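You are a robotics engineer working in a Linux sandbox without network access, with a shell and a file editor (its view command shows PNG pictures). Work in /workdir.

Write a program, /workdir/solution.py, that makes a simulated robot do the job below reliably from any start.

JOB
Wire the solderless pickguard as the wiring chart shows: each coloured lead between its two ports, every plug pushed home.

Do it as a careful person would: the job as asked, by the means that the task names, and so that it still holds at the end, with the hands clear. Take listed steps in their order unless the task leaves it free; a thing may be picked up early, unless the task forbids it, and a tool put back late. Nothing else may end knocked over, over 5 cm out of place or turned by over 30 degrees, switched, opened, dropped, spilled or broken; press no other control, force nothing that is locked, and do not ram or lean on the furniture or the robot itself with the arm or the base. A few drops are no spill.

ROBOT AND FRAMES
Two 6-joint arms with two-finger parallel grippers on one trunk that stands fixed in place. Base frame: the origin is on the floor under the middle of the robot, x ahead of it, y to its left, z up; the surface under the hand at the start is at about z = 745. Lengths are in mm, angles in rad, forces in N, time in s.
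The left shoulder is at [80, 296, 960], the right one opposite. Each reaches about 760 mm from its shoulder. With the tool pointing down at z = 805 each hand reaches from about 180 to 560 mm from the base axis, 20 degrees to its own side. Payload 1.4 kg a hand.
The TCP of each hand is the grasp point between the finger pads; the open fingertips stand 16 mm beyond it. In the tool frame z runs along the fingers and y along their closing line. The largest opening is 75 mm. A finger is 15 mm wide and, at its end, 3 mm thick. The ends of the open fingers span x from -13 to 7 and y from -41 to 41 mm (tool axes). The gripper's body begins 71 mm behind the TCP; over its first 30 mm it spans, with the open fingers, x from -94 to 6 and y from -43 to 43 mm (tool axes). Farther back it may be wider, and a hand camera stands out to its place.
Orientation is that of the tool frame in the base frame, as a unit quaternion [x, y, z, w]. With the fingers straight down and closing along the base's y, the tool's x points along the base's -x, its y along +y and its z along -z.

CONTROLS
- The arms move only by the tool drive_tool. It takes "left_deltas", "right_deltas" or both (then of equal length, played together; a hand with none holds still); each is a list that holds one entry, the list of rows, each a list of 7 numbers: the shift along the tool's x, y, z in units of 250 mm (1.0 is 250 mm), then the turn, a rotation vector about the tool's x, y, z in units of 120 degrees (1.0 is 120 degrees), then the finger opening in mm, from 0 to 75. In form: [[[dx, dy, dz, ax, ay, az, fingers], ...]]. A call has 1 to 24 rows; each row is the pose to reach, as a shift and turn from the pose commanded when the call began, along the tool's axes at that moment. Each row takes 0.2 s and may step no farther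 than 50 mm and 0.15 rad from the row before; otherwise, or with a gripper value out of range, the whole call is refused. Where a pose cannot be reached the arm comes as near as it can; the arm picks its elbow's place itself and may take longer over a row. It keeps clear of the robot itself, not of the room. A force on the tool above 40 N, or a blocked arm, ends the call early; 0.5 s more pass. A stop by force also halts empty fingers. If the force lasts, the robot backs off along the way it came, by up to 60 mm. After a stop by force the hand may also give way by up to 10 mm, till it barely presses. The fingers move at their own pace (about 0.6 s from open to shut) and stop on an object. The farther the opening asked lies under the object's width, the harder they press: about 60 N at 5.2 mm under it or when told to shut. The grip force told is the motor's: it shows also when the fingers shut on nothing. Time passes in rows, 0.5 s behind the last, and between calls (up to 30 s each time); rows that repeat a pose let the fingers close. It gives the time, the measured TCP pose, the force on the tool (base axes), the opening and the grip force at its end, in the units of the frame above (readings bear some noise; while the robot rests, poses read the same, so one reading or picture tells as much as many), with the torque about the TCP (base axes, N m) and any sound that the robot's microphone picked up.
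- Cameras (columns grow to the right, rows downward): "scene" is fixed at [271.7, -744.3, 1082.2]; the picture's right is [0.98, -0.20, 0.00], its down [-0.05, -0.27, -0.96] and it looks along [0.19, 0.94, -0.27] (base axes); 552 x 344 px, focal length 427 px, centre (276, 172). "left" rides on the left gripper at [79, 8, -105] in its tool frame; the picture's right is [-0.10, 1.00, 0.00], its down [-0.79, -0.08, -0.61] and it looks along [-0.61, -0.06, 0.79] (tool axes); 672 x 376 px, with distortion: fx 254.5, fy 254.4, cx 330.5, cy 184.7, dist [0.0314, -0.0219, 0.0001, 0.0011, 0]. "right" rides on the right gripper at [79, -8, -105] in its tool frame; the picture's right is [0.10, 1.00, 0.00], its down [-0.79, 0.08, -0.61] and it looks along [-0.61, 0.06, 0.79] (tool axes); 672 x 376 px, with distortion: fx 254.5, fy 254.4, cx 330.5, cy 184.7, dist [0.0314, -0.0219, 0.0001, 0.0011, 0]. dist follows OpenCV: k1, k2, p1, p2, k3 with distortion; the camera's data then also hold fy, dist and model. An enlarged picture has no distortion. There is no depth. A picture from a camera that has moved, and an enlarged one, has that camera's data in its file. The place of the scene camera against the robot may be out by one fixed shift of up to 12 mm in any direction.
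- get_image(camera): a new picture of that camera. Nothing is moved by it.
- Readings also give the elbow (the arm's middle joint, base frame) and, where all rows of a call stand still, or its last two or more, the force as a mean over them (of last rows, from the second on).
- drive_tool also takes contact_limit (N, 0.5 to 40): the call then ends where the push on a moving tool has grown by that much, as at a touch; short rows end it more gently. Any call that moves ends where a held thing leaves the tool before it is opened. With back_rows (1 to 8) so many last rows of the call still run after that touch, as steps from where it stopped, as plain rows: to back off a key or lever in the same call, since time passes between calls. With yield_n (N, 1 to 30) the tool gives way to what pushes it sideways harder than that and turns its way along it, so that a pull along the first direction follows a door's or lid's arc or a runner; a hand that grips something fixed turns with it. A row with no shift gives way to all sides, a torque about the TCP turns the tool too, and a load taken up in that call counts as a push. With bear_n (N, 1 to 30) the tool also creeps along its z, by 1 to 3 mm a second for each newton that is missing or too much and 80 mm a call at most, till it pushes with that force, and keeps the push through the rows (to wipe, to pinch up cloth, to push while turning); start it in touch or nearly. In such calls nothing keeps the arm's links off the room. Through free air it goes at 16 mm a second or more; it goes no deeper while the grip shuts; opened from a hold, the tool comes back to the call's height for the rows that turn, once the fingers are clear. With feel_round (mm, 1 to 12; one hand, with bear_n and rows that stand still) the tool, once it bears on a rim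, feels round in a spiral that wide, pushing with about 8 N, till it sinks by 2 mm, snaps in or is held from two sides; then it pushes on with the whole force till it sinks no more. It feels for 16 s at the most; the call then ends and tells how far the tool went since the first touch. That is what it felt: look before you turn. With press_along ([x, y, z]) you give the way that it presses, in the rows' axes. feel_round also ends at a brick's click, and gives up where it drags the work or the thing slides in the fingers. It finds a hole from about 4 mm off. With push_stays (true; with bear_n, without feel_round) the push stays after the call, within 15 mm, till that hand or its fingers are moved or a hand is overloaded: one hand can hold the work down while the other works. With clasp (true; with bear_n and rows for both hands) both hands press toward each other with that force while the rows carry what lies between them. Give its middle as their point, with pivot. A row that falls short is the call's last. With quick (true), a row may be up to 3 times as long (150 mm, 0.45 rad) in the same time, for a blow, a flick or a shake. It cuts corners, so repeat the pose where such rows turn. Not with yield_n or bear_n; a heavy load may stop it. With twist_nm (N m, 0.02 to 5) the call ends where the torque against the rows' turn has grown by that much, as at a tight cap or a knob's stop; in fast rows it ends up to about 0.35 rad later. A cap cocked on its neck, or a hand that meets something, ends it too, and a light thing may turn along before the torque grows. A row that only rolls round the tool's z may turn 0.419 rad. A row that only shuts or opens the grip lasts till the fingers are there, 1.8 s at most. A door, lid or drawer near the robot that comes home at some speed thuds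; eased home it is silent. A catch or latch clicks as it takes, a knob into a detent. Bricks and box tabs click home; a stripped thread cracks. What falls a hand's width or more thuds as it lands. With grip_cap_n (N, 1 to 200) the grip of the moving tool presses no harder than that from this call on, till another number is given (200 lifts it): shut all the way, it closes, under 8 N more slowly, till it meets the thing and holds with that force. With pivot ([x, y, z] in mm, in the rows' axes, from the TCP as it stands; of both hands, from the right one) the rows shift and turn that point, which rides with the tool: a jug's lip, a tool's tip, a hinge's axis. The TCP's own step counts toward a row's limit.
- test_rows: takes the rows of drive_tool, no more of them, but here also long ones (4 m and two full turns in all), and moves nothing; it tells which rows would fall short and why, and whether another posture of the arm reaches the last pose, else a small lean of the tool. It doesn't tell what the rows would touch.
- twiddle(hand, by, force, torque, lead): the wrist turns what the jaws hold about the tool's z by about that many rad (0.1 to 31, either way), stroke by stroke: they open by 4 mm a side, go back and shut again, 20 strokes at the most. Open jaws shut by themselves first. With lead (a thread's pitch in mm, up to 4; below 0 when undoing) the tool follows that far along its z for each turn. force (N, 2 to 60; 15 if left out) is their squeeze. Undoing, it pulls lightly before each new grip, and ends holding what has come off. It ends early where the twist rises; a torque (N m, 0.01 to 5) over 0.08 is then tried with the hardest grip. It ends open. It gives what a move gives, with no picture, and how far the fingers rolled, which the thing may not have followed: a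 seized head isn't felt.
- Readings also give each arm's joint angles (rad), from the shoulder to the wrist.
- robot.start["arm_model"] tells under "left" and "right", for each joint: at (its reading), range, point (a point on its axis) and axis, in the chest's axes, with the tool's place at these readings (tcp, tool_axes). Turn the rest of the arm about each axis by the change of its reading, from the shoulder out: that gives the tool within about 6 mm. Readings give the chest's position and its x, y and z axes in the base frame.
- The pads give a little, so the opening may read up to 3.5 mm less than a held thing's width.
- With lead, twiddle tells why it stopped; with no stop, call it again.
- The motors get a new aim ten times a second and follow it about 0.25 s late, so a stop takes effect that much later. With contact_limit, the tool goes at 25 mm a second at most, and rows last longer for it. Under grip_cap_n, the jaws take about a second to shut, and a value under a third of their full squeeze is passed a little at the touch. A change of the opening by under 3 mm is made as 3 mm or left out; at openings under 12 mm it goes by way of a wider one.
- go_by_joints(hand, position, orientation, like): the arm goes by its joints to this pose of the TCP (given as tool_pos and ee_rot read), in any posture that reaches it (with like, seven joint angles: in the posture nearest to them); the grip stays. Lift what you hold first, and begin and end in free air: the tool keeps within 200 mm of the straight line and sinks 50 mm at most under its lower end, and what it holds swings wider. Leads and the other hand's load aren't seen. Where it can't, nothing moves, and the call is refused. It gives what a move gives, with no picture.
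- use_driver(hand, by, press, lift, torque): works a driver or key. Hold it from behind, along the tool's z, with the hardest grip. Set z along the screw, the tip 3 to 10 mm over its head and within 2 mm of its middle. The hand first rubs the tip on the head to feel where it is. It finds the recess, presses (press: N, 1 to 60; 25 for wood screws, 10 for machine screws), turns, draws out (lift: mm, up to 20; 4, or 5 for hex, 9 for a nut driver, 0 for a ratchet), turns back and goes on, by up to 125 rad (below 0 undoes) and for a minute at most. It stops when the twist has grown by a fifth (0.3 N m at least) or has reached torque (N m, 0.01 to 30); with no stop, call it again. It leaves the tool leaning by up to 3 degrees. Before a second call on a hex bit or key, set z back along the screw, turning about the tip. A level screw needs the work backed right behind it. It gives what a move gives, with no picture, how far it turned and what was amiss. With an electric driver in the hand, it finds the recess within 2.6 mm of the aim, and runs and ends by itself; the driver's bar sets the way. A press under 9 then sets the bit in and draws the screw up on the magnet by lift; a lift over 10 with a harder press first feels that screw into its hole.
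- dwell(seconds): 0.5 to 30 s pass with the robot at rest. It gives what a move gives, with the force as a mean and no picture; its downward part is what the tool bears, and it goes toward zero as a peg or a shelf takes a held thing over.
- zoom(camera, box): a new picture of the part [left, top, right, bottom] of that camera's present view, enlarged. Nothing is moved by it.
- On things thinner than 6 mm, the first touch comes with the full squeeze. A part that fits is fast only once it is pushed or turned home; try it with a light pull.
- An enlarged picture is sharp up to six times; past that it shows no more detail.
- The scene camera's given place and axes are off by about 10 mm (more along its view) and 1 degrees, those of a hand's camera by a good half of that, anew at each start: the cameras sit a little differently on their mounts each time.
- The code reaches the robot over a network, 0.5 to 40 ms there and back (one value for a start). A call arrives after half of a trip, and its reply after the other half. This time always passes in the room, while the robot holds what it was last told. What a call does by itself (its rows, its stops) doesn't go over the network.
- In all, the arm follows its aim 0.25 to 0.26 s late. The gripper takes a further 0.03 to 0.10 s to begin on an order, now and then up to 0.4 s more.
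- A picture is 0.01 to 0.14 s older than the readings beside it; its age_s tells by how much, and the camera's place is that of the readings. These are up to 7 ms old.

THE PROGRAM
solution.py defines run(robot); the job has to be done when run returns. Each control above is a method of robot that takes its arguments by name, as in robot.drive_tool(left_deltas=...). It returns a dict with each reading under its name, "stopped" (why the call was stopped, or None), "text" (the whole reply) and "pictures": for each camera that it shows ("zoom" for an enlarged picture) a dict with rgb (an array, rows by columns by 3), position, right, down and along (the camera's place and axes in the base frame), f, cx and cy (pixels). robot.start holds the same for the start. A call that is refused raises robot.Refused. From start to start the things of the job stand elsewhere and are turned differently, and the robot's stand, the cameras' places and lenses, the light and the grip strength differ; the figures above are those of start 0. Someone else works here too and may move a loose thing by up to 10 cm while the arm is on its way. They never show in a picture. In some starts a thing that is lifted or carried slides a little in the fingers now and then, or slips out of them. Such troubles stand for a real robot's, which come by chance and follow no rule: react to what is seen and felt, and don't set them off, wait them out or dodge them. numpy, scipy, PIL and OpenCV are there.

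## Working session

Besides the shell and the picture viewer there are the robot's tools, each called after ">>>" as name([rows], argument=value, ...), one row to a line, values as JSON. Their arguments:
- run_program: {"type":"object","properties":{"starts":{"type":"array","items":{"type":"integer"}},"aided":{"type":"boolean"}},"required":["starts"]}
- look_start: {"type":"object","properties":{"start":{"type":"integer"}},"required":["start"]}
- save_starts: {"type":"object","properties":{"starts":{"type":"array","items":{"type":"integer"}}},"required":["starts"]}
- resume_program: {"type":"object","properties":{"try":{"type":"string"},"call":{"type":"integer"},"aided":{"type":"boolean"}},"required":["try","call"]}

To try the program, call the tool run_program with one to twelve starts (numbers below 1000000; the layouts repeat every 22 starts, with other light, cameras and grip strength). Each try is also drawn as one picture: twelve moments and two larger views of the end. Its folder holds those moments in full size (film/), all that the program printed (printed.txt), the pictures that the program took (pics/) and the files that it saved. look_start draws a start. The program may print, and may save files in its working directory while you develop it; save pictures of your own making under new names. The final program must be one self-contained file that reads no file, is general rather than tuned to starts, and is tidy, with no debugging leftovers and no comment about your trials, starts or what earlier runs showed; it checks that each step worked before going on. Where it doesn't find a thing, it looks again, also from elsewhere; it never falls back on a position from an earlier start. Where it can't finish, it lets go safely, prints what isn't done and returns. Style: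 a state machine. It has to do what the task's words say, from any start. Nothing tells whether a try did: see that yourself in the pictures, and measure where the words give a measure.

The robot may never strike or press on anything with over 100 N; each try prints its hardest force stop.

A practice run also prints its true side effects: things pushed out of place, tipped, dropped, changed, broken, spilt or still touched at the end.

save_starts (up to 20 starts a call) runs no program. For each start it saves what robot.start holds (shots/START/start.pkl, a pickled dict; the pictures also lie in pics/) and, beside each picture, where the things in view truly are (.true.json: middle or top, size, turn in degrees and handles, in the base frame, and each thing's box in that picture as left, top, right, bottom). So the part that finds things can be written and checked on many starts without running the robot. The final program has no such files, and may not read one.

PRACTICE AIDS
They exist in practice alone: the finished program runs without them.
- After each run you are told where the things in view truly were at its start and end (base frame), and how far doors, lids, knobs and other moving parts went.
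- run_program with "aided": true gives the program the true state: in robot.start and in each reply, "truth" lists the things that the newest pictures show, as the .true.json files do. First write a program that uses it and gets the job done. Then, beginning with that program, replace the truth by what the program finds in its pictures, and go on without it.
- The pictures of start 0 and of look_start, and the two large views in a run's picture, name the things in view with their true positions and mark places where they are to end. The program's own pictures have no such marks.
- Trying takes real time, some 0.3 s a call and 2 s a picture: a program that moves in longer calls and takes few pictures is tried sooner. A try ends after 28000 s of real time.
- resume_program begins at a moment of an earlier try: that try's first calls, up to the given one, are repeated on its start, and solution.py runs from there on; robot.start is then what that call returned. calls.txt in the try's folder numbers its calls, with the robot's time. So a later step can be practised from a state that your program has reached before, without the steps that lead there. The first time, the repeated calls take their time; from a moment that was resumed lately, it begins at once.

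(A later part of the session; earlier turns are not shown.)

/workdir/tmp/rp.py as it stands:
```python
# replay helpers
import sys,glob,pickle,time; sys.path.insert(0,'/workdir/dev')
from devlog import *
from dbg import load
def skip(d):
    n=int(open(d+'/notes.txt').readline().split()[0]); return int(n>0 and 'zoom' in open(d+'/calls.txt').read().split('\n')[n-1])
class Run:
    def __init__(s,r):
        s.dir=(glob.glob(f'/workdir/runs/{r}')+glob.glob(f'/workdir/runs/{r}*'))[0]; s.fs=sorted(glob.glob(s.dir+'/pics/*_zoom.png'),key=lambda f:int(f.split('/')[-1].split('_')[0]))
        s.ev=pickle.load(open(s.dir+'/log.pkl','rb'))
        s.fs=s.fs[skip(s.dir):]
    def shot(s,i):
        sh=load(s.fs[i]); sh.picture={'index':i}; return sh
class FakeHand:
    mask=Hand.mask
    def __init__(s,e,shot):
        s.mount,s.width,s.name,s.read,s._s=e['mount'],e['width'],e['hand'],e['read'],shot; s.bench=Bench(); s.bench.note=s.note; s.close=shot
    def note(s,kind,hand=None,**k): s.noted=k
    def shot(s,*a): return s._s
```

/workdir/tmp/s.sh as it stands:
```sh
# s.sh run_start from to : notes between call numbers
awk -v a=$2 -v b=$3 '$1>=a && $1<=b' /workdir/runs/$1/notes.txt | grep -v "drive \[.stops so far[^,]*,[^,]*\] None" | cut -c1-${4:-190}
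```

```bash
cd /workdir; cat dev/machine.py
```

```text
from plan import *

# ---------------------------------------------------------------------------
# The state machine
# ---------------------------------------------------------------------------

State = Enum("State", "CALIBRATE LOCATE SURVEY CHOOSE TAKE FETCH LIFT CATCH EXCHANGE LOWER SEAT WALK DRESS PRESS CHECK RECOVER FINISH DONE")
MAX_SETBACKS, MAX_PRESSES = 8, 3
BOARD_LOOKOUTS = ((320, 125, 975), (390, 105, 1000), (260, 105, 1000), (330, 230, 1000))
RACK_LOOKOUTS = ((-45, 190, 220), (-90, 150, 220), (-20, 230, 220))
PLUG_LOOKOUTS = ((-90, 280, 190), (-140, 150, 220), (0, 220, 190), (-60, 60, 190))


class Job:
    """Each state is the method of its name, and returns the next state."""

    def __init__(self, robot):
        self.robot, self.bench = robot, Bench()
        self.hands = self.bench.hands = [Hand(robot, name, self.bench) for name in ("left", "right")]
        self.planner, self.setbacks, self.checked = None, Counter(), False
        self.colour, self.targets, self.first, self.pivot = None, {}, None, None

    def run(self):
        state = State.CALIBRATE
        while state is not State.DONE:
            self.bench.note('state', job=self, state=state)  # DEV
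            try:
                state = getattr(self, state.name.lower())()
            except (Trouble, self.robot.Refused) as trouble:
                print(f"{state.name}: {trouble}")
                self.bench.note('trouble', job=self, trouble=trouble)  # DEV
                self.setbacks[self.colour] += 1
                state = State.RECOVER if self.setbacks[self.colour] < MAX_SETBACKS + 3 else State.FINISH

    @property
    def lead(self):
        return [plug for plug in self.bench.plugs if plug.colour == self.colour]

    @property
    def holders(self):
        return [hand for hand in self.hands if hand.plug]

    def wired(self, colour):
        return {plug.hole for plug in self.bench.plugs if plug.colour == colour} == set(CHART[colour])

    def taken_ports(self):
        return frozenset(plug.hole for plug in self.bench.plugs if plug.colour != self.colour and plug.hole in PORTS)

    def choose_ports(self):
        """Choose the port for each hand. A plug whose partner is on its way stays where it is."""
        staying = {plug.hole: 0 for plug in self.lead if plug.hole in PORTS and self.holders}
        options = [staying if staying and not hand.plug else self.planner.ports_for(hand) for hand in self.hands]
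        self.targets = dict(zip(self.hands, self.planner.first_ports(self.colour, self.taken_ports(), *options)))

    def lean_for(self, hand):
        return self.planner.lean[hand, self.targets[hand]] or LONG_LEAN

    def unplug(self, plug, goal):
        """Draw a plug out of its port, to put it into the goal. Gives the next state."""
        mover = self.planner.mover(plug.hole, goal)
        if mover is None:
            raise Trouble(f"the {plug.colour} plug in {plug.hole} is out of reach")
        _, lean, self.first = mover
        self.targets[self.first] = goal
        with self.planner.trying(self.first, plug.hole):
            if not grasp(self.first, plug, lean):
                return State.CHOOSE
        draw(self.first)
        return State.SEAT

    def calibrate(self):
        """Find how each camera sits on its gripper."""
        waiting = self.hands
        for lean in (20, 45, 5):
            go_together({hand: [self.bench.base @ pointing((290, 330 * hand.side, 990), lean)] for hand in waiting}, pace=40)
            waiting = [hand for hand in waiting if not hand.calibrate()]
            if not waiting:
                break
        return State.LOCATE

    def locate(self):
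        """Find the board."""
        for x, y, z in BOARD_LOOKOUTS:
            go_together({hand: [self.bench.base @ pointing((x, y * hand.side, z), 5)] for hand in self.hands}, pace=40)
            fits = {hand: find_board(hand.mask(hand.shot(), 3), self.bench) for hand in self.hands}
            poses = {hand: fit.camera @ inv(hand.mount) for hand, fit in fits.items() if fit}
            boards = [hand.read @ inv(pose) for hand, pose in poses.items()]
            if boards:
                board = blend(boards[0], boards[-1], 0.5)
                self.bench.base = inv(shift(*board[:3, 3]) @ turn("z", np.arctan2(board[1, 0], board[0, 0]) / DEGREE))
                for hand, pose in poses.items():
                    self.bench.note('board', hand, fit=fits[hand])  # DEV
                    hand.learn(pose)
                return State.SURVEY
        raise Trouble("the pickguard is not seen")

    def survey(self):
        """Find which lead belongs to which row of the racks."""
        for x, y, z in RACK_LOOKOUTS:
            go_together({hand: [pointing((x, y * hand.side, z), 5)] for hand in self.hands}, pace=40)
            for hand in self.hands:
                hand.fix()
                hand.white = white_of(hand)
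            colours = read_racks(self.hands)
            if colours:
                self.bench.plugs = [Plug(colour, 1 if x < 0 else -1, f"rack {x:+d} {y:+d}")
                                    for colour, y in zip(colours, RACK_ROWS) for x in RACK_ENDS]
                self.planner = Planner(self.bench)
                return State.CHOOSE
        raise Trouble("the leads are not seen")

    def choose(self):
        """Choose the next lead, and what it needs. The work is checked after the first side of the board, and at the end."""
        todo = [colour for colour in self.planner.order() if self.setbacks[colour] < MAX_SETBACKS]
        proud = {plug.colour for plug in self.bench.plugs if plug.proud and plug.presses < MAX_PRESSES}
        self.colour = next((colour for colour in todo if not self.wired(colour) or colour in proud), None)
        halfway = set(filter(self.wired, CHART)) in (set(LEFT_LEADS), set(RIGHT_LEADS))
        if not self.checked and (halfway or self.colour is None):
            return State.CHECK
        if self.colour is None:
            return State.FINISH
        self.checked = False
        if all(plug.hole in PORTS for plug in self.lead):
            return State.PRESS if self.wired(self.colour) else State.WALK
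        self.choose_ports()
        return State.TAKE

    def take(self):
        """Draw one plug of the lead out of its hole."""
        plug = min(self.lead, key=lambda plug: (plug.hole is None, plug.facing < 0))
        if plug.hole is None:
            return State.FETCH
        place = HOLES[plug.hole]
        self.pivot = place * (-0.9, 1, 1) + BOOT[2] * UP if plug.hole in RACK_HOLES else None
        lean, hand = self.planner.nearest_hand(place)
        if not grasp(hand, plug, max(lean, self.lean_for(hand))):
            return State.TAKE
        draw(hand)
        return State.LIFT

    def fetch(self):
        """Search for a lead with both plugs loose, first on the side of its rack, and pick one plug up."""
        skip = self.setbacks[self.colour] % len(PLUG_LOOKOUTS)
        for x, y, z in PLUG_LOOKOUTS[skip:] + PLUG_LOOKOUTS[:skip]:
            for hand in self.hands[::1 if self.lead[0].row > 0 else -1]:
                lookout = pointing((x, y * hand.side, z), 5)
                if hand.room(lookout) < 0.05:
                    continue
                travel(hand, lookout, 75)
                found = loose_plugs(hand, self.colour)
                grasps = [(*option, lying) for lying in found for option in top_grasps(self.hands, lying)]
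                if grasps:
                    _, hand, pose, lying = min(grasps, key=lambda option: option[0])
                    self.pivot = next((apply(other, BOOT) for other in found if other is not lying), None)
                    pick_up(hand, self.lead[0], lying, pose)
                    return State.LIFT
        raise Trouble(f"no plug of the {self.colour} lead is seen where it can be gripped")

    def lift(self):
        """Lift the held plug till the other one hangs from it."""
        holder, pivot, self.pivot = self.holders[0], self.pivot, None
        self.bench.partner(holder.plug).hole = None
        lift_clear(holder, pivot)
        return State.CATCH

    def catch(self):
        """Grip the hanging plug with the free hand."""
        holder = self.holders[0]
        catcher, plug = holder.other, self.bench.partner(holder.plug)
        present(holder, plug.looks)
        if not catch(catcher, plug, self.lean_for(catcher)):
            if plug.looks > 2:
                raise Trouble(f"the {plug.colour} plug hangs out of reach")
            withdraw(catcher)
            return State.CATCH
        self.first = holder if catcher.square else catcher
        return State.LOWER if holder.square and catcher.square else State.EXCHANGE

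    def exchange(self):
        """Let the plug that is in a makeshift hold hang free, to catch it anew."""
        plug = self.first.plug
        give_up_hold(self.first)
        plug.releases += 1
        if plug.releases > 2:
            raise Trouble(f"the {plug.colour} plug is still not caught squarely")
        return State.CATCH

    def lower(self):
        """Bring both plugs down. The slack will lie on the side of the hand that goes second."""
        lower, upper = sorted(self.hands, key=lambda hand: hand.pose[2, 3])
        if lower.pose[2, 3] > HIGH and not part_hands(upper, lower):
            self.first = lower
            return State.EXCHANGE
        self.choose_ports()
        ports, final = self.targets, set(self.targets.values()) == set(CHART[self.colour])
        self.first = max(self.hands, key=lambda hand: (in_line(ports[hand.other], ports[hand]),
                                                       (hand.side == outward(self.colour)) != final))
        bring_down(self.first, ports[self.first])
        return State.SEAT

    def seat(self):
        """Push one held plug home."""
        hand = self.first if self.first.plug else self.first.other
        port, way = self.targets[hand], ()
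        if not hand.other.plug:
            rest(hand.other)
            hand.fix()
            if hand is self.first:
                way = lifted_way(self.colour, (hand.pose @ hand.hold)[:3, 3], port, self.bench.partner(hand.plug).hole)
        with self.planner.trying(hand, port):
            carry(hand, port, way)
            insert(hand, port)
        leave(hand)
        if self.holders:
            return State.SEAT
        return State.DRESS if len(way) and self.wired(self.colour) and not is_outer(self.colour, port) else State.CHOOSE

    def walk(self):
        """Draw out a plug that stands in a port for the time being, to move it on."""
        ports = tuple(plug.hole for plug in self.lead)
        walks = self.planner.walks(CHART[self.colour], self.taken_ports())
        if ports not in walks or not self.taken_ports().isdisjoint(CHART[self.colour]):
            raise Trouble(f"the ports of the {self.colour} lead are taken or out of reach")
        plug, goal = next((plug, goal) for plug, goal in zip(self.lead, walks[ports][1]) if plug.hole != goal)
        return self.unplug(plug, goal)

    def dress(self):
        """An inner plug that is moved last leaves the slack over free ports. Draw out the outer one, to take that away."""
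        plug = next(plug for plug in self.lead if is_outer(self.colour, plug.hole))
        return self.unplug(plug, plug.hole)

    def press(self):
        """Push home a plug that stands proud of its port. If that has not helped, it may stand on its cord: plug it in anew."""
        plug = next(plug for plug in self.lead if plug.proud and plug.presses < MAX_PRESSES)
        plug.presses, plug.proud = plug.presses + 1, False
        if plug.presses == 2:
            return self.unplug(plug, plug.hole)
        lean, hand = self.planner.nearest_hand(HOLES[plug.hole])
        if grasp(hand, plug, lean):
            press(hand, hand.force[2], NOSE)
            leave(hand)
        return State.CHOOSE

    def check(self):
        """Look whether every plug is well down in its port, from close by where that is in doubt."""
        seated = [plug for plug in self.bench.plugs if plug.hole in PORTS and self.wired(plug.colour)]
        for plug in [plug for side in (1, -1) for plug in doubtful(self.planner, seated, side)]:
            lean, hand = self.planner.nearest_hand(HOLES[plug.hole])
            standing = inspect(hand, plug, lean)
            plug.proud = standing is not None and stands_proud(standing)
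        self.setbacks.update(plug.colour for plug in seated if plug.hole is None)
        self.checked = True
        return State.CHOOSE

    def recover(self):
        """Find out what the hands still hold, and go on from there."""
        if self.setbacks[None] >= MAX_SETBACKS:
            return State.FINISH
        if self.planner is None:
            return State.LOCATE
        for hand in self.hands:
            hand.settle()
            if hand.width < 7 or hand.plug and hand.plug.hole:
                let_go(hand)
        for hand in self.holders:
            partner = self.bench.partner(hand.plug)
            if not hand.square and (hand.other.plug or partner.hole in PORTS):
                let_go(hand)
        for hand in self.hands:
            if not hand.plug:
                withdraw(hand)
        if self.setbacks[self.colour] >= MAX_SETBACKS:
            self.put_away()
        if len(self.holders) != 1:
            return State.LOWER if self.holders else State.CHOOSE
        self.first = self.holders[0]
        if self.bench.partner(self.first.plug).hole not in PORTS:
            return State.LIFT
        self.first.rise(np.clip(PORT_TOP + 45 - self.first.pose[2, 3], 0, 25), pace=8)
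        self.choose_ports()
        return State.SEAT

    def put_away(self):
        """Give up the lead in hand."""
        for hand in self.holders:
            if hand.other.plug:
                withdraw(hand)
            else:
                lay_down(hand)

    def finish(self):
        """Clear the hands, and tell what is not done."""
        for step in (self.put_away, *(partial(withdraw, hand) for hand in self.hands)):
            try:
                step()
            except (Trouble, self.robot.Refused) as trouble:
                print(f"FINISH: {trouble}")
        undone = [f"the {colour} lead is not wired" for colour in CHART if not self.wired(colour)]
        undone += [f"the {plug.colour} plug in {plug.hole} may not be home" for plug in self.bench.plugs if plug.proud]
        print("Not done: " + "; ".join(undone) + "." if undone else "All leads are wired and pushed home.")
        return State.DONE


def run(robot):
    Job(robot).run()
```

```bash
cd /workdir; cat dev/skills.py
```

```text
from plugs import *

# ---------------------------------------------------------------------------
# Moving one plug from hole to hole
# ---------------------------------------------------------------------------

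OPEN = 24.0
TRAVEL, HIGH = 140.0, 270.0
PADS = np.array([0.5, 0.0, 10.5])
NOSE_VIEW = (2, 0, 20)
HOVER = 3.5
STIFFNESS = 1.5
MIN_GAP = 18.0
DETOUR = np.array([0.15, 0.15, 0.2, 0.4, 0.4, 0.5])
LEANS = (12, 16, 20, 24, 28, 32)
AIMS = ((0.4, 0), (0.4, 0), (0.4, 0), (1.3, 0), (-0.6, 0), (0.4, 0.7), (0.4, -0.7), (2.0, 0), (-1.5, 0))


def grasp_pose(place, lean, height=0.0):
    """The tool frame that holds an upright plug standing at a place."""
    return pointing(place + (10.5 + height) * UP, lean) @ shift(*-PADS)


def upright_hold(lean):
    """A plug's frame in the tool's frame, with its cord leading away from the camera."""
    return inv(grasp_pose(np.zeros(3), lean))


def lean_of(hold):
    return np.degrees(np.arctan2(-hold[0, 2], -hold[2, 2]))


def is_square(hold):
    """Whether a hold serves to plug in: across the plug's width, from its top, and with the cord away from the camera."""
    return hold[1, 1] > 0.9 and 5 < lean_of(hold) < 40


def width_in(hold):
    """How wide a plug is between the pads."""
    return np.abs(hold[1, :3]) @ (10, 12, NOSE + BODY)


def squared(hold):
    """A plug's frame in the tool's frame as the flat pads leave it."""
    up = unit(hold[:3, 2] * (1, 0, 1))
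    side = np.array([0, np.sign(hold[1, 1]), 0])
    return frame(np.c_[np.cross(side, up), side, up], hold[:3, 3] * (1, 0, 1))


def shut_on(hand, plug, seen, square):
    """Grip a plug that has the given frame. Only a square hold, across its width and facing ahead, serves to plug it in."""
    hand.grip(0)
    if not (9.0 < hand.width < 12.2 if square else hand.width > 7):
        raise Trouble(f"the fingers did not close on the {plug.colour} plug")
    hold = inv(hand.pose) @ seen
    hand.plug, hand.hold, hand.square, hand.missed = plug, squared(hold) if square else hold, square, False


def let_go(hand):
    hand.grip(max(OPEN, hand.opening))
    hand.plug = None


def raised(pose):
    """A pose lifted to the height for travel; the hand leans more, as its wrist needs that."""
    rise = max(0, TRAVEL - pose[2, 3])
    return about(pose[:3, 3] + rise * UP, turn("y", -min(12, rise / 6))) @ shift(0, 0, rise) @ pose


def gap(hand, pose, opening, other_pose=None):
    """How far a hand at a pose is from the other hand, at its present pose or another, with their wrists and forearms."""
    other = hand.other
    (a, a_radii), (b, b_radii) = hand.body(pose, opening), other.body(other.pose if other_pose is None else other_pose, other.width)
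    return (cdist(a, b) - a_radii[:, None] - b_radii).min()


def slackened(ways):
    """The ways of two hands that hold a lead, shifted toward each other so that the cord stays slack."""
    boots = np.array([[pose @ hand.hold @ shift(*BOOT) for pose in way] for hand, way in ways.items()])
    apart, signs = (boots[1] - boots[0])[:, :3, 3], np.array([1, -1])
    lengths = np.linalg.norm(apart, axis=1)
    bends = np.arccos(0.999 * (boots[..., :3, 0] * unit(apart)).sum(2).T * signs) / np.pi
    allowed = np.minimum(np.linspace(lengths[0], lengths[-1], len(lengths)), CORD - 8 - 35 * (bends ** 2).sum(1))
    excess = unit(apart) * np.maximum(0, lengths - allowed)[:, None] / 2
    return {hand: [shift(*(sign * d)) @ pose for pose, d in zip(ways[hand], excess)] for sign, hand in zip(signs, ways)}


def glide(options, detours, margin=MIN_GAP, pace=15):
    """Move one hand, or both with a lead between them, while the arms keep clear of each other. Gives the option taken, or None.

    Each option holds a goal for each hand. The first that is reached directly is taken; else so many detours are tried.
    """
    lead, dice = next(iter(options[0])), np.random.default_rng(0)
    gaps = np.minimum(margin, gap(lead, lead.pose, lead.width) + 3 * np.arange(14))
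    least_room = min(0.03, *(hand.room(hand.pose) for hand in options[0])) - 0.01
    tries = [(k, np.zeros((2, 6))) for k in range(len(options))]
    tries += [(k % min(len(options), 8), dice.normal(0, DETOUR, (2, 6))) for k in range(detours)]
    for k, detour in tries:
        ways = {hand: hand.swing(hand.pose, goal, 15, d) for (hand, goal), d in zip(options[k].items(), detour)}
        ways = {hand: way[1:] for hand, way in (slackened(ways) if lead.other in ways else ways).items()}
        steps = zip(ways[lead], ways.get(lead.other, [None] * 14), gaps)
        if (all(gap(lead, pose, lead.width, other_pose) > least for pose, other_pose, least in steps)
                and all(hand.room(pose) > least_room for hand, way in ways.items() for pose in way)):
            lead.bench.note('glide', lead, k=k, of=len(options), detour=np.abs(detour).max(), margin=margin)  # DEV
            go_together(ways, pace)
            return k
    return None


def resting_pose(hand):
    return hand.bench.base @ pointing((290, 330 * hand.side, 990), 20)


def resting(hand):
    return np.linalg.norm((hand.pose - resting_pose(hand))[:3, 3]) < 40


def rest(hand):
    """Take an empty hand up and out of the other's way."""
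    if resting(hand):
        return
    for margin in (35, 12) if hand.pose[2, 3] > HIGH else ():
        if glide([{hand: resting_pose(hand)}], 300, margin, pace=40) is not None:
            return
    hand.go(hand.swing(raised(hand.pose), resting_pose(hand)), pace=40)


def withdraw(hand):
    """Open the hand, draw it back along its fingers and take it out of the way."""
    let_go(hand)
    if not resting(hand):
        hand.go(hand.swing(hand.pose, hand.pose @ shift(0, 0, -40)), pace=10)
        rest(hand)


def travel(hand, goal, opening):
    """Take the empty hand up, across and down to a pose."""
    rest(hand.other)
    start = hand.pose
    if np.linalg.norm(goal[:2, 3] - start[:2, 3]) > 12:
        hand.go([raised(start), raised(goal)], opening, pace=35)
        hand.fix()
    hand.go([goal], opening)


def inspect(hand, plug, lean):
    """Look at a plug from close above its hole, if need be from two places. Gives its frame, or None if it is gone.

    Cords may hide the edges of a plug in a port, so that one counts as gone only if the port looks empty.
    """
    place, gone = HOLES[plug.hole], plug.hole in RACK_HOLES
    for back, height in ((0, 20), (7, 34)):
        travel(hand, grasp_pose(place - (back, 0, 0), lean, height), OPEN)
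        hand.fix(apply(inv(hand.pose), place + 9 * UP))
        standing = sight_standing(hand, plug)
        if standing is not None:
            return standing
        gone = gone or looks_empty(hand, plug.hole)
    if not gone:
        return plug.frame_in(plug.hole)
    print(f"the {plug.colour} plug is not in {plug.hole}")
    plug.hole, plug.proud = None, False
    return None


def grasp(hand, plug, lean):
    """Grip a plug in its hole. Tells whether it stood there."""
    standing = inspect(hand, plug, lean)
    if standing is None:
        return False
    goal = grasp_pose(standing[:3, 3], lean)
    for _ in range(5):
        hand.creep(goal)
        hand.fix()
        if (np.abs(goal[:3, 3] - hand.pose[:3, 3]) < (1.4, 2.0, 1.0)).all():
            break
    shut_on(hand, plug, frame(plug.frame_in(plug.hole)[:3, :3], standing[:3, 3]), plug.facing > 0)
    return True


def draw(hand):
    """Draw the gripped plug out of its hole."""
    hand.bench.sounds = ""
    for rise in (17, 6, 6) if hand.plug.hole in PORTS else (11,):
        hand.rise(rise, pace=3)
        if "pop" in hand.bench.sounds:
            break
    hand.plug.hole, hand.plug.proud = None, False
    if hand.square:
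        hand.fix(NOSE_VIEW)
        sight_held(hand)


def carry_path(bench, start, goal):
    """Places for a held plug on its way, with its nose clear of all that stands there."""
    n = int(np.linalg.norm((goal - start)[:2]) / 8) + 2
    places = np.linspace(start, goal, n)
    need = bench.clear_height(places) + NOSE + 8
    apart = np.linalg.norm(places[:, None, :2] - places[:, :2], axis=2)
    places[:, 2] = np.maximum(places[:, 2], (need - 1.0 * apart).max(1))
    return [*places, goal]


def carry(hand, hole, way=()):
    """Bring the held plug upright over a hole, by way of other places. Up there it is tilted, if the arm needs that."""
    start, goal = hand.pose @ hand.hold, hand.plug.frame_in(hole, NOSE + 10)
    for tilt in (0, 10, 20, 30):
        stops = [frame(goal[:3, :3], place) @ turn("y", -tilt) for place in way]
        stops = [stop for stop in stops if hand.room(stop @ inv(hand.hold)) > 0.12]
        if len(stops) == len(way):
            break
    poses = []
    for a, b in zip((start, *stops), (*stops, goal)):
        places = carry_path(hand.bench, a[:3, 3], b[:3, 3])
        poses += [frame(blend(a, b, (k + 1) / len(places))[:3, :3], place) @ inv(hand.hold) for k, place in enumerate(places)]
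    hand.bench.note('carry', hand, tilt=tilt, stops=len(stops), of=len(way))  # DEV
    hand.go(poses, pace=12)
    hand.fix()


def nose_from(hand, hole):
    """Where the tip of the held plug's nose is, from the mouth of a hole."""
    return apply(hand.pose @ hand.hold, -NOSE * UP) - HOLES[hole]


def snapped(hand):
    return hand.bench.sounds.rfind("snap") > hand.bench.sounds.rfind("pop")


def rock(hand):
    """Rock a pressed plug about its nose, and ease it toward the shoulder. A soft arm jams it against the port's far wall."""
    start, inward = hand.aim, unit((hand.chain.points[0] - hand.read[:3, 3]) * (1, 1, 0))
    rocked = hand.upward(4) @ start @ about(apply(hand.hold, -NOSE * UP), turn("y", 4))
    play(rows_through({hand: [rocked, shift(*(3 * inward)) @ rocked, shift(*(5 * inward)) @ start, start]}, 3))


def press(hand, free, depth):
    """Push the held plug down till it resists firmly, and ease off till it barely presses. Gives the depth that is left.

    `free` is the force before any touch, and `depth` how far below the port's mouth the nose is aimed.
    """
    home, push = lambda: hand.plug.hole or snapped(hand), lambda: hand.force[2] - free
    while push() < (18 if home() else 23) and depth < 33:
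        step = np.clip((24 - push()) / STIFFNESS, 2, 4)
        hand.rise(-step, pace=2)
        depth += step
    hand.bench.note('push', hand, depth=depth, force=hand.force[2] - free, snapped=snapped(hand))  # DEV
    if home():
        hand.rise(depth - NOSE - 5, pace=4)
        return NOSE + 5
    ease = max(0, push() - 7) / STIFFNESS
    rock(hand)
    hand.bench.note('rocked', hand, force=hand.force[2] - free, snapped=snapped(hand))  # DEV
    if not home():
        hand.rise(ease, pace=4)
        depth -= ease
    return press(hand, free, depth) if home() else depth


def line_up(hand, hole, offset):
    """Bring the held plug's nose just over a port. Gives the tool's pose for that."""
    over = lambda: shift(*offset, 0) @ hand.plug.frame_in(hole, NOSE + HOVER) @ inv(hand.hold)
    for _ in range(4):
        hand.creep(over())
        hand.fix(NOSE_VIEW)
        sight_held(hand)
        hand.bench.note('line', hand, miss=nose_from(hand, hole), F=hand.force)  # DEV
        if np.abs(nose_from(hand, hole) - (*offset, HOVER)).max() < 2.5:
            break
    while hand.creeps < 3:
        hand.creep(over())
        hand.bench.note('line', hand, miss=nose_from(hand, hole))  # DEV
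    return over()


def insert(hand, hole):
    """Push the held plug home in a port. Where it lands on the rim, that tells how far from the camera it sits."""
    plug = hand.plug
    for offset in AIMS:
        over = line_up(hand, hole, offset)
        free, hand.bench.sounds = hand.force[2], ""
        try:
            hand.creep(over, HOVER + 11)
            depth = press(hand, free, 11)
        except Stopped:
            if not snapped(hand):
                raise
            depth = press(hand, free, NOSE + 3)
        plug.hole = hole if snapped(hand) else None
        hand.fix(NOSE_VIEW, keep=False)
        sight_held(hand)
        height = nose_from(hand, hole)[2]
        hand.bench.note('sunk', hand, nose=nose_from(hand, hole), F=hand.force)  # DEV
        if plug.hole:
            plug.proud = height > 1.7 - NOSE
            return
        sight = unit(apply(hand.hold, -NOSE * UP) - hand.mount[:3, 3])
        error = np.interp(height, (-7, -2, 2, 7), (-6, -1, 1, 6))
        hand.hold = shift(*(sight * -error / (hand.pose[2, :3] @ sight))) @ hand.hold
        hand.rise(max(depth, 0) + 8, pace=4)
    hand.square, hand.missed = not hand.missed, True
    raise Missed(f"the {plug.colour} plug does not go into {hole}")


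def leave(hand):
    """Take the hand off a seated plug."""
    let_go(hand)
    hand.rise(28, pace=8)
```

```bash
cd /workdir/tmp; ./s.sh 041_start387 270 520 200
```

```text
270 t380.2 r   fix [-102.72 -122.18   88.83] jump [-0.29  1.07  0.64] 0.2 deg share 0.76 1625 [114, 115] w 10.9
270 t380.2 r     held [ 2.19  0.02 20.49] lean 10.9 a -0.0 t 0.0 score 3.37 [115]
270 t380.2 r      line miss=[-0.1   0.93  4.19] F=[-0.5 -0.3  1. ]
271 t384.5 r drive ['heard: snap'] None F [-0.8 -1.  13.7] w 10.9
272 t385.6 r      push depth=15.0 force=22.0 snapped=True
275 t386.3 r   fix [-102.95 -123.17   77.37] jump [ 0.63 -0.37  0.77] 0.3 deg share 0.79 1425 [116, 117] w 10.9
275 t386.3 r     held [ 2.27  0.02 20.47] lean 11.4 a -0.0 t 0.5 score 3.17 [117]
275 t386.3 r      sunk nose=[-0.56  0.06 -7.27] F=[-0.4 -0.5 15.2]
277 t389.3 ===== CHOOSE orange ['TREBLE OUT', 'BASS'] real 581 cpu 63
277 t389.3 ===== TAKE black ['BATTERY', 'JACK 9V'] real 581 cpu 63
279 t391.0 r   fix [ -80.66 -243.15  139.32] jump [ 0.47 -0.56 -0.33] 0.2 deg share 0.81 1505 [118] w 23.8
282 t392.5 r   fix [ -82.7  -242.62   55.48] jump [0.02 0.25 0.48] 0.1 deg share 0.77 938 [119, 120] w 23.8
282 t392.5 r     standing ('black', 1, 'rack -80 -243') [ -79.94 -243.19   13.95] up [-0.73  0.04] yaw 0 share 0.65 179 [120]
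284 t395.0 r   fix [ -81.41 -242.79   35.03] jump [-0.07  0.12  0.17] 0.2 deg share 0.79 689 [121] w 23.8
288 t397.8 r   fix [ -81.02 -243.43   44.  ] jump [ 0.09 -0.1  -0.3 ] 0.3 deg share 0.77 857 [122, 123] w 10.9
288 t397.8 r     held [ 2.94  0.   20.83] lean 11.6 a 0.3 t -0.5 score 3.25 [123]
288 t397.8 ===== LIFT black ['BATTERY', 'JACK 9V'] real 593 cpu 64
290 t403.8 ===== CATCH black ['BATTERY', 'JACK 9V'] real 599 cpu 64
293 t412.6 l     loose  [ 107.23 -166.76  448.6 ] up [-35.59  44.79] yaw 147 share 0.98 203 [124] merit 1.45 off 5 deg [ 1.86 -1.56  1.93]
295 t419.9 l     loose  [ 108.99 -164.68  448.52] up [-36.56  43.99] yaw 152 share 0.93 212 [125] merit 1.18 off 1 deg [ 2.67  0.21 -0.54]
297 t423.0 l     loose  [ 107.21 -166.91  447.99] up [-36.42  44.11] yaw 156 share 0.94 211 [126] merit 1.19 off 0 deg [-2.86 -0.52  0.01]
299 t427.0 l     loose  [ 109.2  -164.66  447.7 ] up [-36.51  44.03] yaw 147 share 0.93 195 [127] merit 1.24 off 1 deg [ 2.93  0.07 -0.72]
301 t430.3 l     held [ 5.59  0.   19.43] lean 24.1 a 0.1 t 0.0 score 3.42 [128]
301 t430.3 ===== LOWER black ['BATTERY', 'JACK 9V'] real 643 cpu 75
301 t430.3 r      glide k=0 of=1 detour=0.0 margin=18.0
304 t437.4 r   fix [  62.15 -234.03  157.92] jump [0.   0.   0.67] 0.2 deg share 0.89 888 [129] w 10.9
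305 t437.4 l   fix [  60.1  -115.54  154.66] jump [-1.25 -0.21  0.55] 0.2 deg share 0.84 538 [130] w 10.9
307 t438.8 l   fix [  61.   -120.14  103.4 ] jump [ 0.42  0.71 -0.37] 0.2 deg share 0.80 634 [131] w 10.9
307 t438.8 ===== SEAT black ['BATTERY', 'JACK 9V'] real 664 cpu 76
307 t438.8 l      carry tilt=0 stops=0 of=0
309 t440.1 l   fix [  61.4  -119.58   94.83] jump [1.01 0.8  0.33] 0.2 deg share 0.82 610 [132] w 10.9
312 t442.2 l   fix [  59.65 -121.15   87.77] jump [-1.75 -1.9   0.04] 0.2 deg share 0.78 644 [133, 134] w 10.9
312 t442.2 l     held [ 5.6   0.   19.52] lean 23.6 a 0.1 t -0.5 score 3.19 [134]
312 t442.2 l      line miss=[-1.33 -0.94  3.58] F=[-2.4  1.  -0.2]
313 t444.6 l      line miss=[0.99 0.42 4.09]
314 t446.7 l      line miss=[ 0.39 -0.12  3.58]
319 t454.8 l      push depth=23.0 force=25.3 snapped=False
320 t455.9 l drive ['heard: snap', 'stopped in row 3 (left hand): the force on the tool passed its limit at 40 N (the readings are from after the stop); the commanded pose is now the measured one'] st
324 t460.1 l      push depth=26.0 force=21.1 snapped=True
327 t461.5 l   fix [  62.3  -119.93   77.16] jump [0.21 0.1  0.36] 0.1 deg share 0.78 583 [135, 136] w 10.9
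327 t461.5 l     held [ 5.45  0.   19.49] lean 23.1 a -0.1 t -0.5 score 2.49 [136]
327 t461.5 l      sunk nose=[ 0.12 -0.01 -7.07] F=[-2.2  1.3  5.7]
329 t464.8 ===== SEAT black ['BATTERY', 'JACK 9V'] real 706 cpu 77
331 t468.6 r   fix [  61.29 -234.41  125.48] jump [-0.07  0.09 -0.15] 0.1 deg share 0.81 854 [137] w 10.9
331 t468.6 r      carry tilt=0 stops=0 of=0
333 t472.2 r   fix [  20.71 -133.99   95.95] jump [ 0.16 -0.05  0.41] 0.2 deg share 0.82 1074 [138] w 10.9
336 t474.4 r   fix [  20.48 -133.42   88.74] jump [-0.58  0.52 -0.01] 0.1 deg share 0.78 1199 [139, 140] w 10.9
336 t474.4 r     held [ 3.03  0.   20.89] lean 11.6 a 0.1 t 0.0 score 3.57 [140]
336 t474.4 r      line miss=[-0.41  0.4   3.56] F=[ 0.4 -0.5  0.2]
337 t476.8 r      line miss=[ 0.26 -0.52  3.98]
338 t478.9 r      line miss=[ 0.36 -0.87  3.37]
339 t483.0 r drive ['heard: snap'] None F [-0.5  0.1  6.9] w 10.9
341 t485.3 r      push depth=19.0 force=20.6 snapped=True
344 t486.2 r   fix [  21.29 -134.01   77.46] jump [0.54 0.   1.03] 0.2 deg share 0.79 1048 [141, 142] w 10.9
344 t486.2 r     held [ 3.03  0.   20.89] lean 11.6 a -0.0 t 0.0 score 3.19 [142]
344 t486.2 r      sunk nose=[ 0.5  -0.09 -7.71] F=[-2.2 -0.9  8.7]
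346 t489.1 ===== CHOOSE black ['BATTERY', 'JACK 9V'] real 745 cpu 77
346 t489.1 ===== TAKE purple ['VOLUME OUT', 'JACK SIG'] real 745 cpu 78
348 t491.5 r   fix [ -81.56 -318.2   141.2 ] jump [ 0.07 -0.2   0.2 ] 0.3 deg share 0.79 1224 [143] w 23.8
351 t493.0 r   fix [ -84.16 -319.18   57.26] jump [0.06 0.35 0.21] 0.2 deg share 0.80 750 [144, 145] w 23.8
351 t493.0 r     standing ('purple', 1, 'rack -80 -319') [ -78.96 -317.55   14.12] up [0.73 0.34] yaw -0 share 0.14 179 [145]
354 t494.0 r   fix [ -87.76 -319.58   68.92] jump [ 0.04 -0.2  -0.5 ] 0.1 deg share 0.80 886 [146, 147] w 23.8
354 t494.0 r     standing ('purple', 1, 'rack -80 -319') [ -79.03 -312.08   16.32] up [ 8.76 -2.8 ] yaw -16 share 0.45 179 [147]
356 t496.9 r   fix [ -81.92 -312.05   39.22] jump [-0.06  0.51  0.86] 0.3 deg share 0.81 538 [148] w 23.8
358 t498.9 r   fix [ -80.24 -311.99   37.19] jump [-0.02  0.06  0.07] 0.1 deg share 0.80 528 [149] w 23.8
362 t501.8 r   fix [ -80.25 -312.01   45.03] jump [ 0.14 -0.31 -0.64] 0.4 deg share 0.82 668 [150, 151] w 11.9
362 t501.8 r     held [ 0.67  0.   18.02] lean 9.9 a -2.9 t -2.0 score 2.20 [151]
362 t501.8 ===== LIFT purple ['VOLUME OUT', 'JACK SIG'] real 768 cpu 79
364 t507.5 ===== CATCH purple ['VOLUME OUT', 'JACK SIG'] real 778 cpu 79
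367 t515.8 l     loose  [ 109.48 -167.19  456.81] up [-27.27  29.77] yaw 129 share 0.88 206 [152] merit 1.13 off 45 deg [ 0.88  0.94 11.82]
367 t515.8 l      arrange u=[ 0.7  -0.03 -0.71] tool=[ 0.21  0.   -0.98] pads=[0. 1. 0.] score=0.74 at=[ 400.  -90. 1400.] turn=0.0 rise=51.0 n=2
367 t515.8 l      glide k=0 of=1 detour=0.0 margin=35
373 t539.4 l     loose  [  40.23 -127.89  677.81] up [-26.54  18.01] yaw 141 share 0.76 199 [153] merit 0.78 off 17 deg [16.45  9.08 11.52]
374 t545.6 l drive ['left hand out of reach, approached as far as the arm can: row 4 (row 4: joint 4 at its end (1 is at the shoulder); short by 3.0 mm and 0.035 rad)'] None F [-1.1  1.4 -0.7] w 35.7
375 t545.6 l     loose  [  38.33 -129.4   674.69] up [-25.4   17.97] yaw 141 share 0.74 220 [154] merit 1.20 off 1 deg [-2.4   1.45 -2.79]
377 t548.5 l     loose  [  40.01 -127.52  675.39] up [-25.38  17.42] yaw 141 share 0.81 217 [155] merit 1.35 off 1 deg [ 2.49 -0.6   0.53]
379 t552.3 l     loose  [  39.03 -128.03  675.71] up [-25.04  17.68] yaw 141 share 0.81 216 [156] merit 1.39 off 1 deg [-0.95  0.43  0.48]
381 t556.3 l     loose  [  39.57 -127.82  675.42] up [-24.97  17.73] yaw 141 share 0.88 199 [157] merit 1.39 off 0 deg [ 0.47 -0.24 -0.38]
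383 t559.4 l     held [ 1.97  0.   22.18] lean 11.8 a -0.0 t 0.0 score 3.39 [158]
383 t559.4 ===== LOWER purple ['VOLUME OUT', 'JACK SIG'] real 881 cpu 98
383 t559.4 r      glide k=0 of=1 detour=0.0 margin=18.0
387 t569.9 r   fix [ -26.29 -166.82  154.69] jump [-0.35  0.05  0.16] 0.2 deg share 0.84 1631 [159] w 10.9
388 t569.9 l   fix [-23.19 -50.72 153.74] jump [-0.06  0.01 -0.22] 0.2 deg share 0.84 1576 [160] w 10.9
390 t571.3 l   fix [-23.12 -55.44 103.51] jump [ 0.9   0.65 -0.05] 0.3 deg share 0.83 1490 [161] w 10.9
390 t571.3 ===== SEAT purple ['VOLUME OUT', 'JACK SIG'] real 912 cpu 99
390 t571.3 l      carry tilt=0 stops=0 of=0
392 t572.6 l   fix [-23.31 -54.69  95.85] jump [ 0.19  0.3  -0.1 ] 0.1 deg share 0.82 1468 [162] w 10.9
395 t574.7 l   fix [-22.41 -53.95  90.67] jump [-1.   -1.21 -0.01] 0.2 deg share 0.75 1625 [163, 164] w 10.9
395 t574.7 l     held [ 2.05  0.   22.24] lean 11.8 a 0.1 t 0.0 score 3.48 [164]
395 t574.7 l      line miss=[ 0.18 -1.98  4.39] F=[-0.8  0.5  0.5]
396 t577.0 l      line miss=[0.78 0.06 3.81]
397 t579.1 l      line miss=[0.02 0.01 1.8 ]
399 t584.1 l drive ['heard: snap'] None F [-1.2  1.9 12.2] w 10.9
400 t585.3 l      push depth=19.0 force=21.5 snapped=True
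403 t586.2 l   fix [-22.91 -52.12  79.44] jump [ 0.1  -0.09  1.21] 0.2 deg share 0.75 1513 [165, 166] w 10.9
403 t586.2 l     held [ 2.05  0.   22.24] lean 11.8 a -0.0 t 0.0 score 3.10 [166]
403 t586.2 l      sunk nose=[-0.35 -0.3  -6.85] F=[-1.6  1.6  9.4]
405 t589.5 ===== SEAT purple ['VOLUME OUT', 'JACK SIG'] real 952 cpu 99
407 t592.9 r   fix [ -24.27 -167.2   122.01] jump [ 0.12 -0.21 -0.04] 0.1 deg share 0.81 1455 [167] w 10.9
407 t592.9 r      carry tilt=0 stops=0 of=0
409 t595.8 r   fix [  18.08 -107.9    92.62] jump [ 0.63 -0.98  0.33] 0.2 deg share 0.83 1144 [168] w 10.9
412 t598.0 r   fix [  18.72 -106.6    85.93] jump [-0.57  1.3  -0.22] 0.3 deg share 0.77 1266 [169, 170] w 10.9
412 t598.0 r     held [ 0.16  0.   17.44] lean 11.4 a -0.9 t 1.5 score 1.90 [170]
412 t598.0 r      line miss=[-0.6  -0.86  4.63] F=[-1.3 -0.7  0.1]
413 t600.2 r      line miss=[0.97 0.68 3.7 ]
414 t602.3 r      line miss=[-0.03 -0.32  3.92]
417 t608.3 r      push depth=17.0 force=25.8 snapped=False
418 t610.4 r      rocked force=25.7 snapped=False
421 t611.8 r   fix [  19.13 -106.35   78.45] jump [ 1.06 -1.26  0.52] 0.2 deg share 0.77 1124 [171, 172] w 10.9
421 t611.8 r     held [ 0.16  0.   17.44] lean 11.4 a -0.0 t 0.0 score 1.93 [172]
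421 t611.8 r      sunk nose=[ 0.34 -0.05 -2.78] F=[-2.4 -2.3  3.9]
425 t615.3 r   fix [  19.23 -103.92   83.24] jump [-1.2   1.44 -0.42] 0.2 deg share 0.77 1197 [173, 174] w 10.9
425 t615.3 r     held [ 1.66 -0.1  15.55] lean 10.9 a 0.3 t -0.5 score 2.41 [174]
425 t615.3 r      line miss=[-1.25  1.91  3.57] F=[-1.   1.   0.7]
427 t620.6 r      push depth=14.93 force=26.0 snapped=False
428 t622.8 r      rocked force=26.4 snapped=False
431 t624.1 r   fix [  20.96 -107.78   78.52] jump [ 1.17 -1.51  0.28] 0.2 deg share 0.78 1103 [175, 176] w 10.9
431 t624.1 r     held [ 1.42 -0.1  15.37] lean 10.9 a -0.3 t 0.0 score 2.44 [176]
431 t624.1 r      sunk nose=[ 0.35 -1.62 -0.94] F=[ 0.9 -0.6  4.1]
435 t627.4 r   fix [  20.3  -104.93   81.91] jump [-0.97  1.31 -0.32] 0.2 deg share 0.76 1185 [177, 178] w 10.9
435 t627.4 r     held [ 1.94 -0.13 15.02] lean 10.4 a 0.3 t -0.5 score 2.47 [178]
435 t627.4 r      line miss=[-0.69  0.97  2.7 ] F=[0.2 0.8 0.1]
437 t632.8 r      push depth=13.0 force=24.6 snapped=False
438 t634.7 r      rocked force=23.7 snapped=False
441 t635.8 r   fix [  21.89 -107.89   78.49] jump [ 1.2  -1.56  0.16] 0.2 deg share 0.77 1099 [179, 180] w 10.9
441 t635.8 r     held [ 1.94 -0.13 15.02] lean 10.4 a -0.0 t 0.0 score 2.45 [180]
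441 t635.8 r      sunk nose=[ 0.64 -1.88 -0.74] F=[-2.9 -1.8  1.4]
445 t639.2 r   fix [  22.57 -104.09   82.1 ] jump [-1.31  1.69 -0.16] 0.3 deg share 0.78 1204 [181, 182] w 10.9
445 t639.2 r     held [ 2.21 -0.15 14.59] lean 10.4 a -0.0 t 0.0 score 2.14 [182]
445 t639.2 r      line miss=[1.09 1.82 3.25] F=[0.6 0.1 0.7]
448 t645.2 r      push depth=15.0 force=26.7 snapped=False
449 t647.2 r      rocked force=25.6 snapped=False
452 t648.5 r   fix [  22.49 -106.77   78.46] jump [ 1.14 -1.34  0.35] 0.3 deg share 0.78 1106 [183, 184] w 10.9
452 t648.5 r     held [ 2.05 -0.15 14.47] lean 10.4 a -0.2 t 0.0 score 2.49 [184]
452 t648.5 r      sunk nose=[ 0.97 -0.7  -0.25] F=[-2.1 -1.6  3.5]
456 t651.9 r   fix [  19.63 -104.41   81.06] jump [-1.07  1.24 -0.29] 0.3 deg share 0.77 1180 [185, 186] w 10.9
456 t651.9 r     held [ 2.3  -0.15 14.45] lean 10.4 a 0.2 t 0.0 score 2.13 [186]
456 t651.9 r      line miss=[-2.03  1.41  2.34] F=[-1.3  0.4  1.2]
458 t657.2 r      push depth=14.47 force=23.4 snapped=False
459 t659.1 r      rocked force=23.6 snapped=False
462 t660.3 r   fix [  24.09 -101.78   78.49] jump [ 1.11 -0.82  0.68] 0.3 deg share 0.78 1130 [187, 188] w 10.9
462 t660.3 r     held [ 2.38 -0.15 14.51] lean 10.4 a 0.1 t 0.0 score 1.92 [188]
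462 t660.3 r      sunk nose=[ 2.45  4.85 -0.3 ] F=[-0.2 -0.7  5.9]
466 t663.6 r   fix [  20.48 -103.31   80.4 ] jump [-1.57  0.81 -1.04] 0.4 deg share 0.77 1160 [189, 190] w 10.9
466 t663.6 r     held [ 2.49 -0.16 14.34] lean 10.4 a -0.0 t 0.0 score 2.40 [190]
466 t663.6 r      line miss=[-1.41  2.5   1.75] F=[2.7 2.9 2.4]
468 t669.2 r      push depth=15.0 force=23.8 snapped=False
469 t671.3 r      rocked force=24.1 snapped=False
472 t672.4 r   fix [  24.31 -110.95   78.47] jump [ 1.86 -2.03  0.99] 0.4 deg share 0.79 1069 [191, 192] w 10.9
472 t672.4 r     held [ 2.17 -0.16 14.1 ] lean 10.4 a -0.4 t 0.0 score 2.43 [192]
472 t672.4 r      sunk nose=[ 2.79 -5.25  0.11] F=[ 0.4 -2.2  6.8]
476 t675.8 r   fix [  20.11 -105.01   80.85] jump [-1.31  2.19 -0.65] 0.3 deg share 0.77 1174 [193, 194] w 10.9
476 t675.8 r     held [ 2.45 -0.16 14.4 ] lean 10.4 a 0.4 t 0.0 score 1.98 [194]
476 t675.8 r      line miss=[-1.76  0.79  2.15] F=[-1.8 -1.5  0.1]
479 t681.8 r      push depth=15.0 force=27.0 snapped=False
480 t683.8 r      rocked force=26.2 snapped=False
483 t685.1 r   fix [  23.53 -111.     78.47] jump [ 1.55 -2.12  0.57] 0.3 deg share 0.79 1075 [195, 196] w 10.9
483 t685.1 r     held [ 2.12 -0.16 14.16] lean 10.4 a -0.4 t 0.0 score 2.21 [196]
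483 t685.1 r      sunk nose=[ 2.09 -5.28  0.06] F=[-2.9 -3.6  5. ]
487 t688.4 r   fix [  21.41 -104.17   80.8 ] jump [-1.69  2.11 -0.56] 0.3 deg share 0.78 1168 [197, 198] w 10.9
487 t688.4 r     held [ 2.1  -0.16 14.2 ] lean 10.4 a -0.0 t 0.0 score 2.16 [198]
487 t688.4 r      line miss=[-0.17  1.77  2.36] F=[-1.  -0.2  0.9]
490 t694.5 r      push depth=15.0 force=25.3 snapped=False
491 t696.4 r      rocked force=27.0 snapped=False
494 t697.7 r   fix [  25.81 -102.68   78.39] jump [ 1.35 -1.29  0.74] 0.4 deg share 0.77 1130 [199, 200] w 10.9
494 t697.7 r     held [ 2.19 -0.16 14.33] lean 9.9 a 0.2 t -0.5 score 1.88 [200]
494 t697.7 r      sunk nose=[ 4.33  3.79 -0.19] F=[-1.3 -1.2  4.6]
498 t701.1 r   fix [  18.48 -103.19   80.31] jump [-1.34  1.39 -0.72] 0.3 deg share 0.79 1183 [201, 202] w 10.9
498 t701.1 r     held [ 2.41 -0.16 14.27] lean 10.4 a 0.1 t 0.5 score 2.11 [202]
498 t701.1 r      line miss=[-3.52  2.73  1.74] F=[0.3 1.8 1.4]
501 t703.5 r   fix [  20.96 -106.35   81.05] jump [-0.08 -0.1   0.11] 0.1 deg share 0.77 1171 [203, 204] w 10.9
501 t703.5 r     held [ 2.17 -0.16 14.09] lean 10.4 a -0.3 t 0.0 score 2.26 [204]
501 t703.5 r      line miss=[-0.64 -0.57  2.7 ] F=[-1.8 -1.1  0. ]
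503 t708.6 r      push depth=13.0 force=23.7 snapped=False
504 t710.6 r      rocked force=21.3 snapped=False
507 t711.8 r   fix [  21.85 -103.34   78.53] jump [ 1.35 -0.92  0.33] 0.4 deg share 0.78 1161 [205, 206] w 10.9
507 t711.8 r     held [ 3.48 -0.16 14.58] lean 13.9 a 1.0 t 3.5 score 2.20 [206]
507 t711.8 r      sunk nose=[-1.21  3.07 -0.53] F=[-0.6 -0.1  2.6]
508 t713.2 !!!!! TROUBLE the purple plug does not go into JACK SIG
509 t713.2 SCENE 207
509 t713.2 ===== RECOVER purple ['VOLUME OUT', 'JACK SIG'] real 1166 cpu 105
513 t717.7 ===== SEAT purple ['VOLUME OUT', 'TREBLE IN'] real 1171 cpu 105
514 t717.7 r   fix [  20.07 -105.83  101.21] jump [-0.85  0.01 -1.17] 0.3 deg share 0.83 1215 [208] w 10.9
514 t717.7 r      carry tilt=0 stops=7 of=7
517 t727.0 r   fix [-57.57 -80.41  89.08] jump [ 0.37 -0.5   0.35] 0.1 deg share 0.82 1468 [209] w 10.9
520 t729.1 r   fix [-56.7  -80.86  82.62] jump [-0.32  0.38  0.14] 0.1 deg share 0.75 1593 [210, 211] w 10.9
520 t729.1 r     held [ 5.35 -0.18 14.78] lean 18.9 a 1.2 t 5.0 score 2.59 [211]
520 t729.1 r      line miss=[-1.9  -0.14  2.92] F=[-0.9 -1.3 -0.4]
```

```bash
cd /workdir/tmp; cat mo.py | head -60; RUN=041 GAMMA=.7 python mo.py 3 1 1 387:143,145,147,149,151,170,172,211,207
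```

```text
# mo.py cols scale overlay(0/1) run:idx[,idx..] ...   crop centre option via env CROP=x0,y0,x1,y1
import os
from rp import *
cols=int(sys.argv[1]); sc=float(sys.argv[2]); ov=int(sys.argv[3]); ims=[]
crop=[int(v) for v in os.environ.get('CROP','0,0,672,378').split(',')]
for a in sys.argv[4:]:
    r,ii=a.split(':'); R=Run(r if '_' in r else os.environ.get('RUN','024')+'_start'+r)
    for i in map(int,ii.split(',')):
        s=R.shot(i); k=sc*672/s.width; im=cv2.resize(s.rgb[:,:,::-1],(int(672*sc),int(378*sc)),interpolation=cv2.INTER_CUBIC if k>1 else cv2.INTER_AREA)
        g=float(os.environ.get('GAMMA',1)); im=(255*(im/255.)**g).astype(np.uint8)
        for e in R.ev if ov else []:
            if i in e.get('pics',[]) and 'camera' in e:
                fn={'standing':standing_plug,'loose':loose_plug}.get(e['kind'])
                if e['kind'] in('fix','lost') and ov>1:
                    b=Bench(); b.plugs=[Plug(*p) for p in e['plugs'] if p[2]]; fn=b.edges
                if fn:
                    t=Trace(s,fn(e['camera'][:3,3]),e['camera'])
                    for p in t.pixels[::2]: cv2.circle(im,tuple((p*k+(k-1)/2).round().astype(int)),1,(0,255,0) if e['kind'] in('fix','lost') else (255,0,255),-1)
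        x0,y0,x1,y1=[int(v*sc) for v in crop]; im=im[y0:y1,x0:x1].copy()
        cv2.putText(im,f'{r[-7:]}:{i}',(5,18),0,.55,(0,255,255),2); ims.append(im)
while len(ims)%cols: ims.append(ims[0]*0)
cv2.imwrite('/workdir/tmp/m.png',np.vstack([np.hstack(ims[k:k+cols]) for k in range(0,len(ims),cols)]))
```

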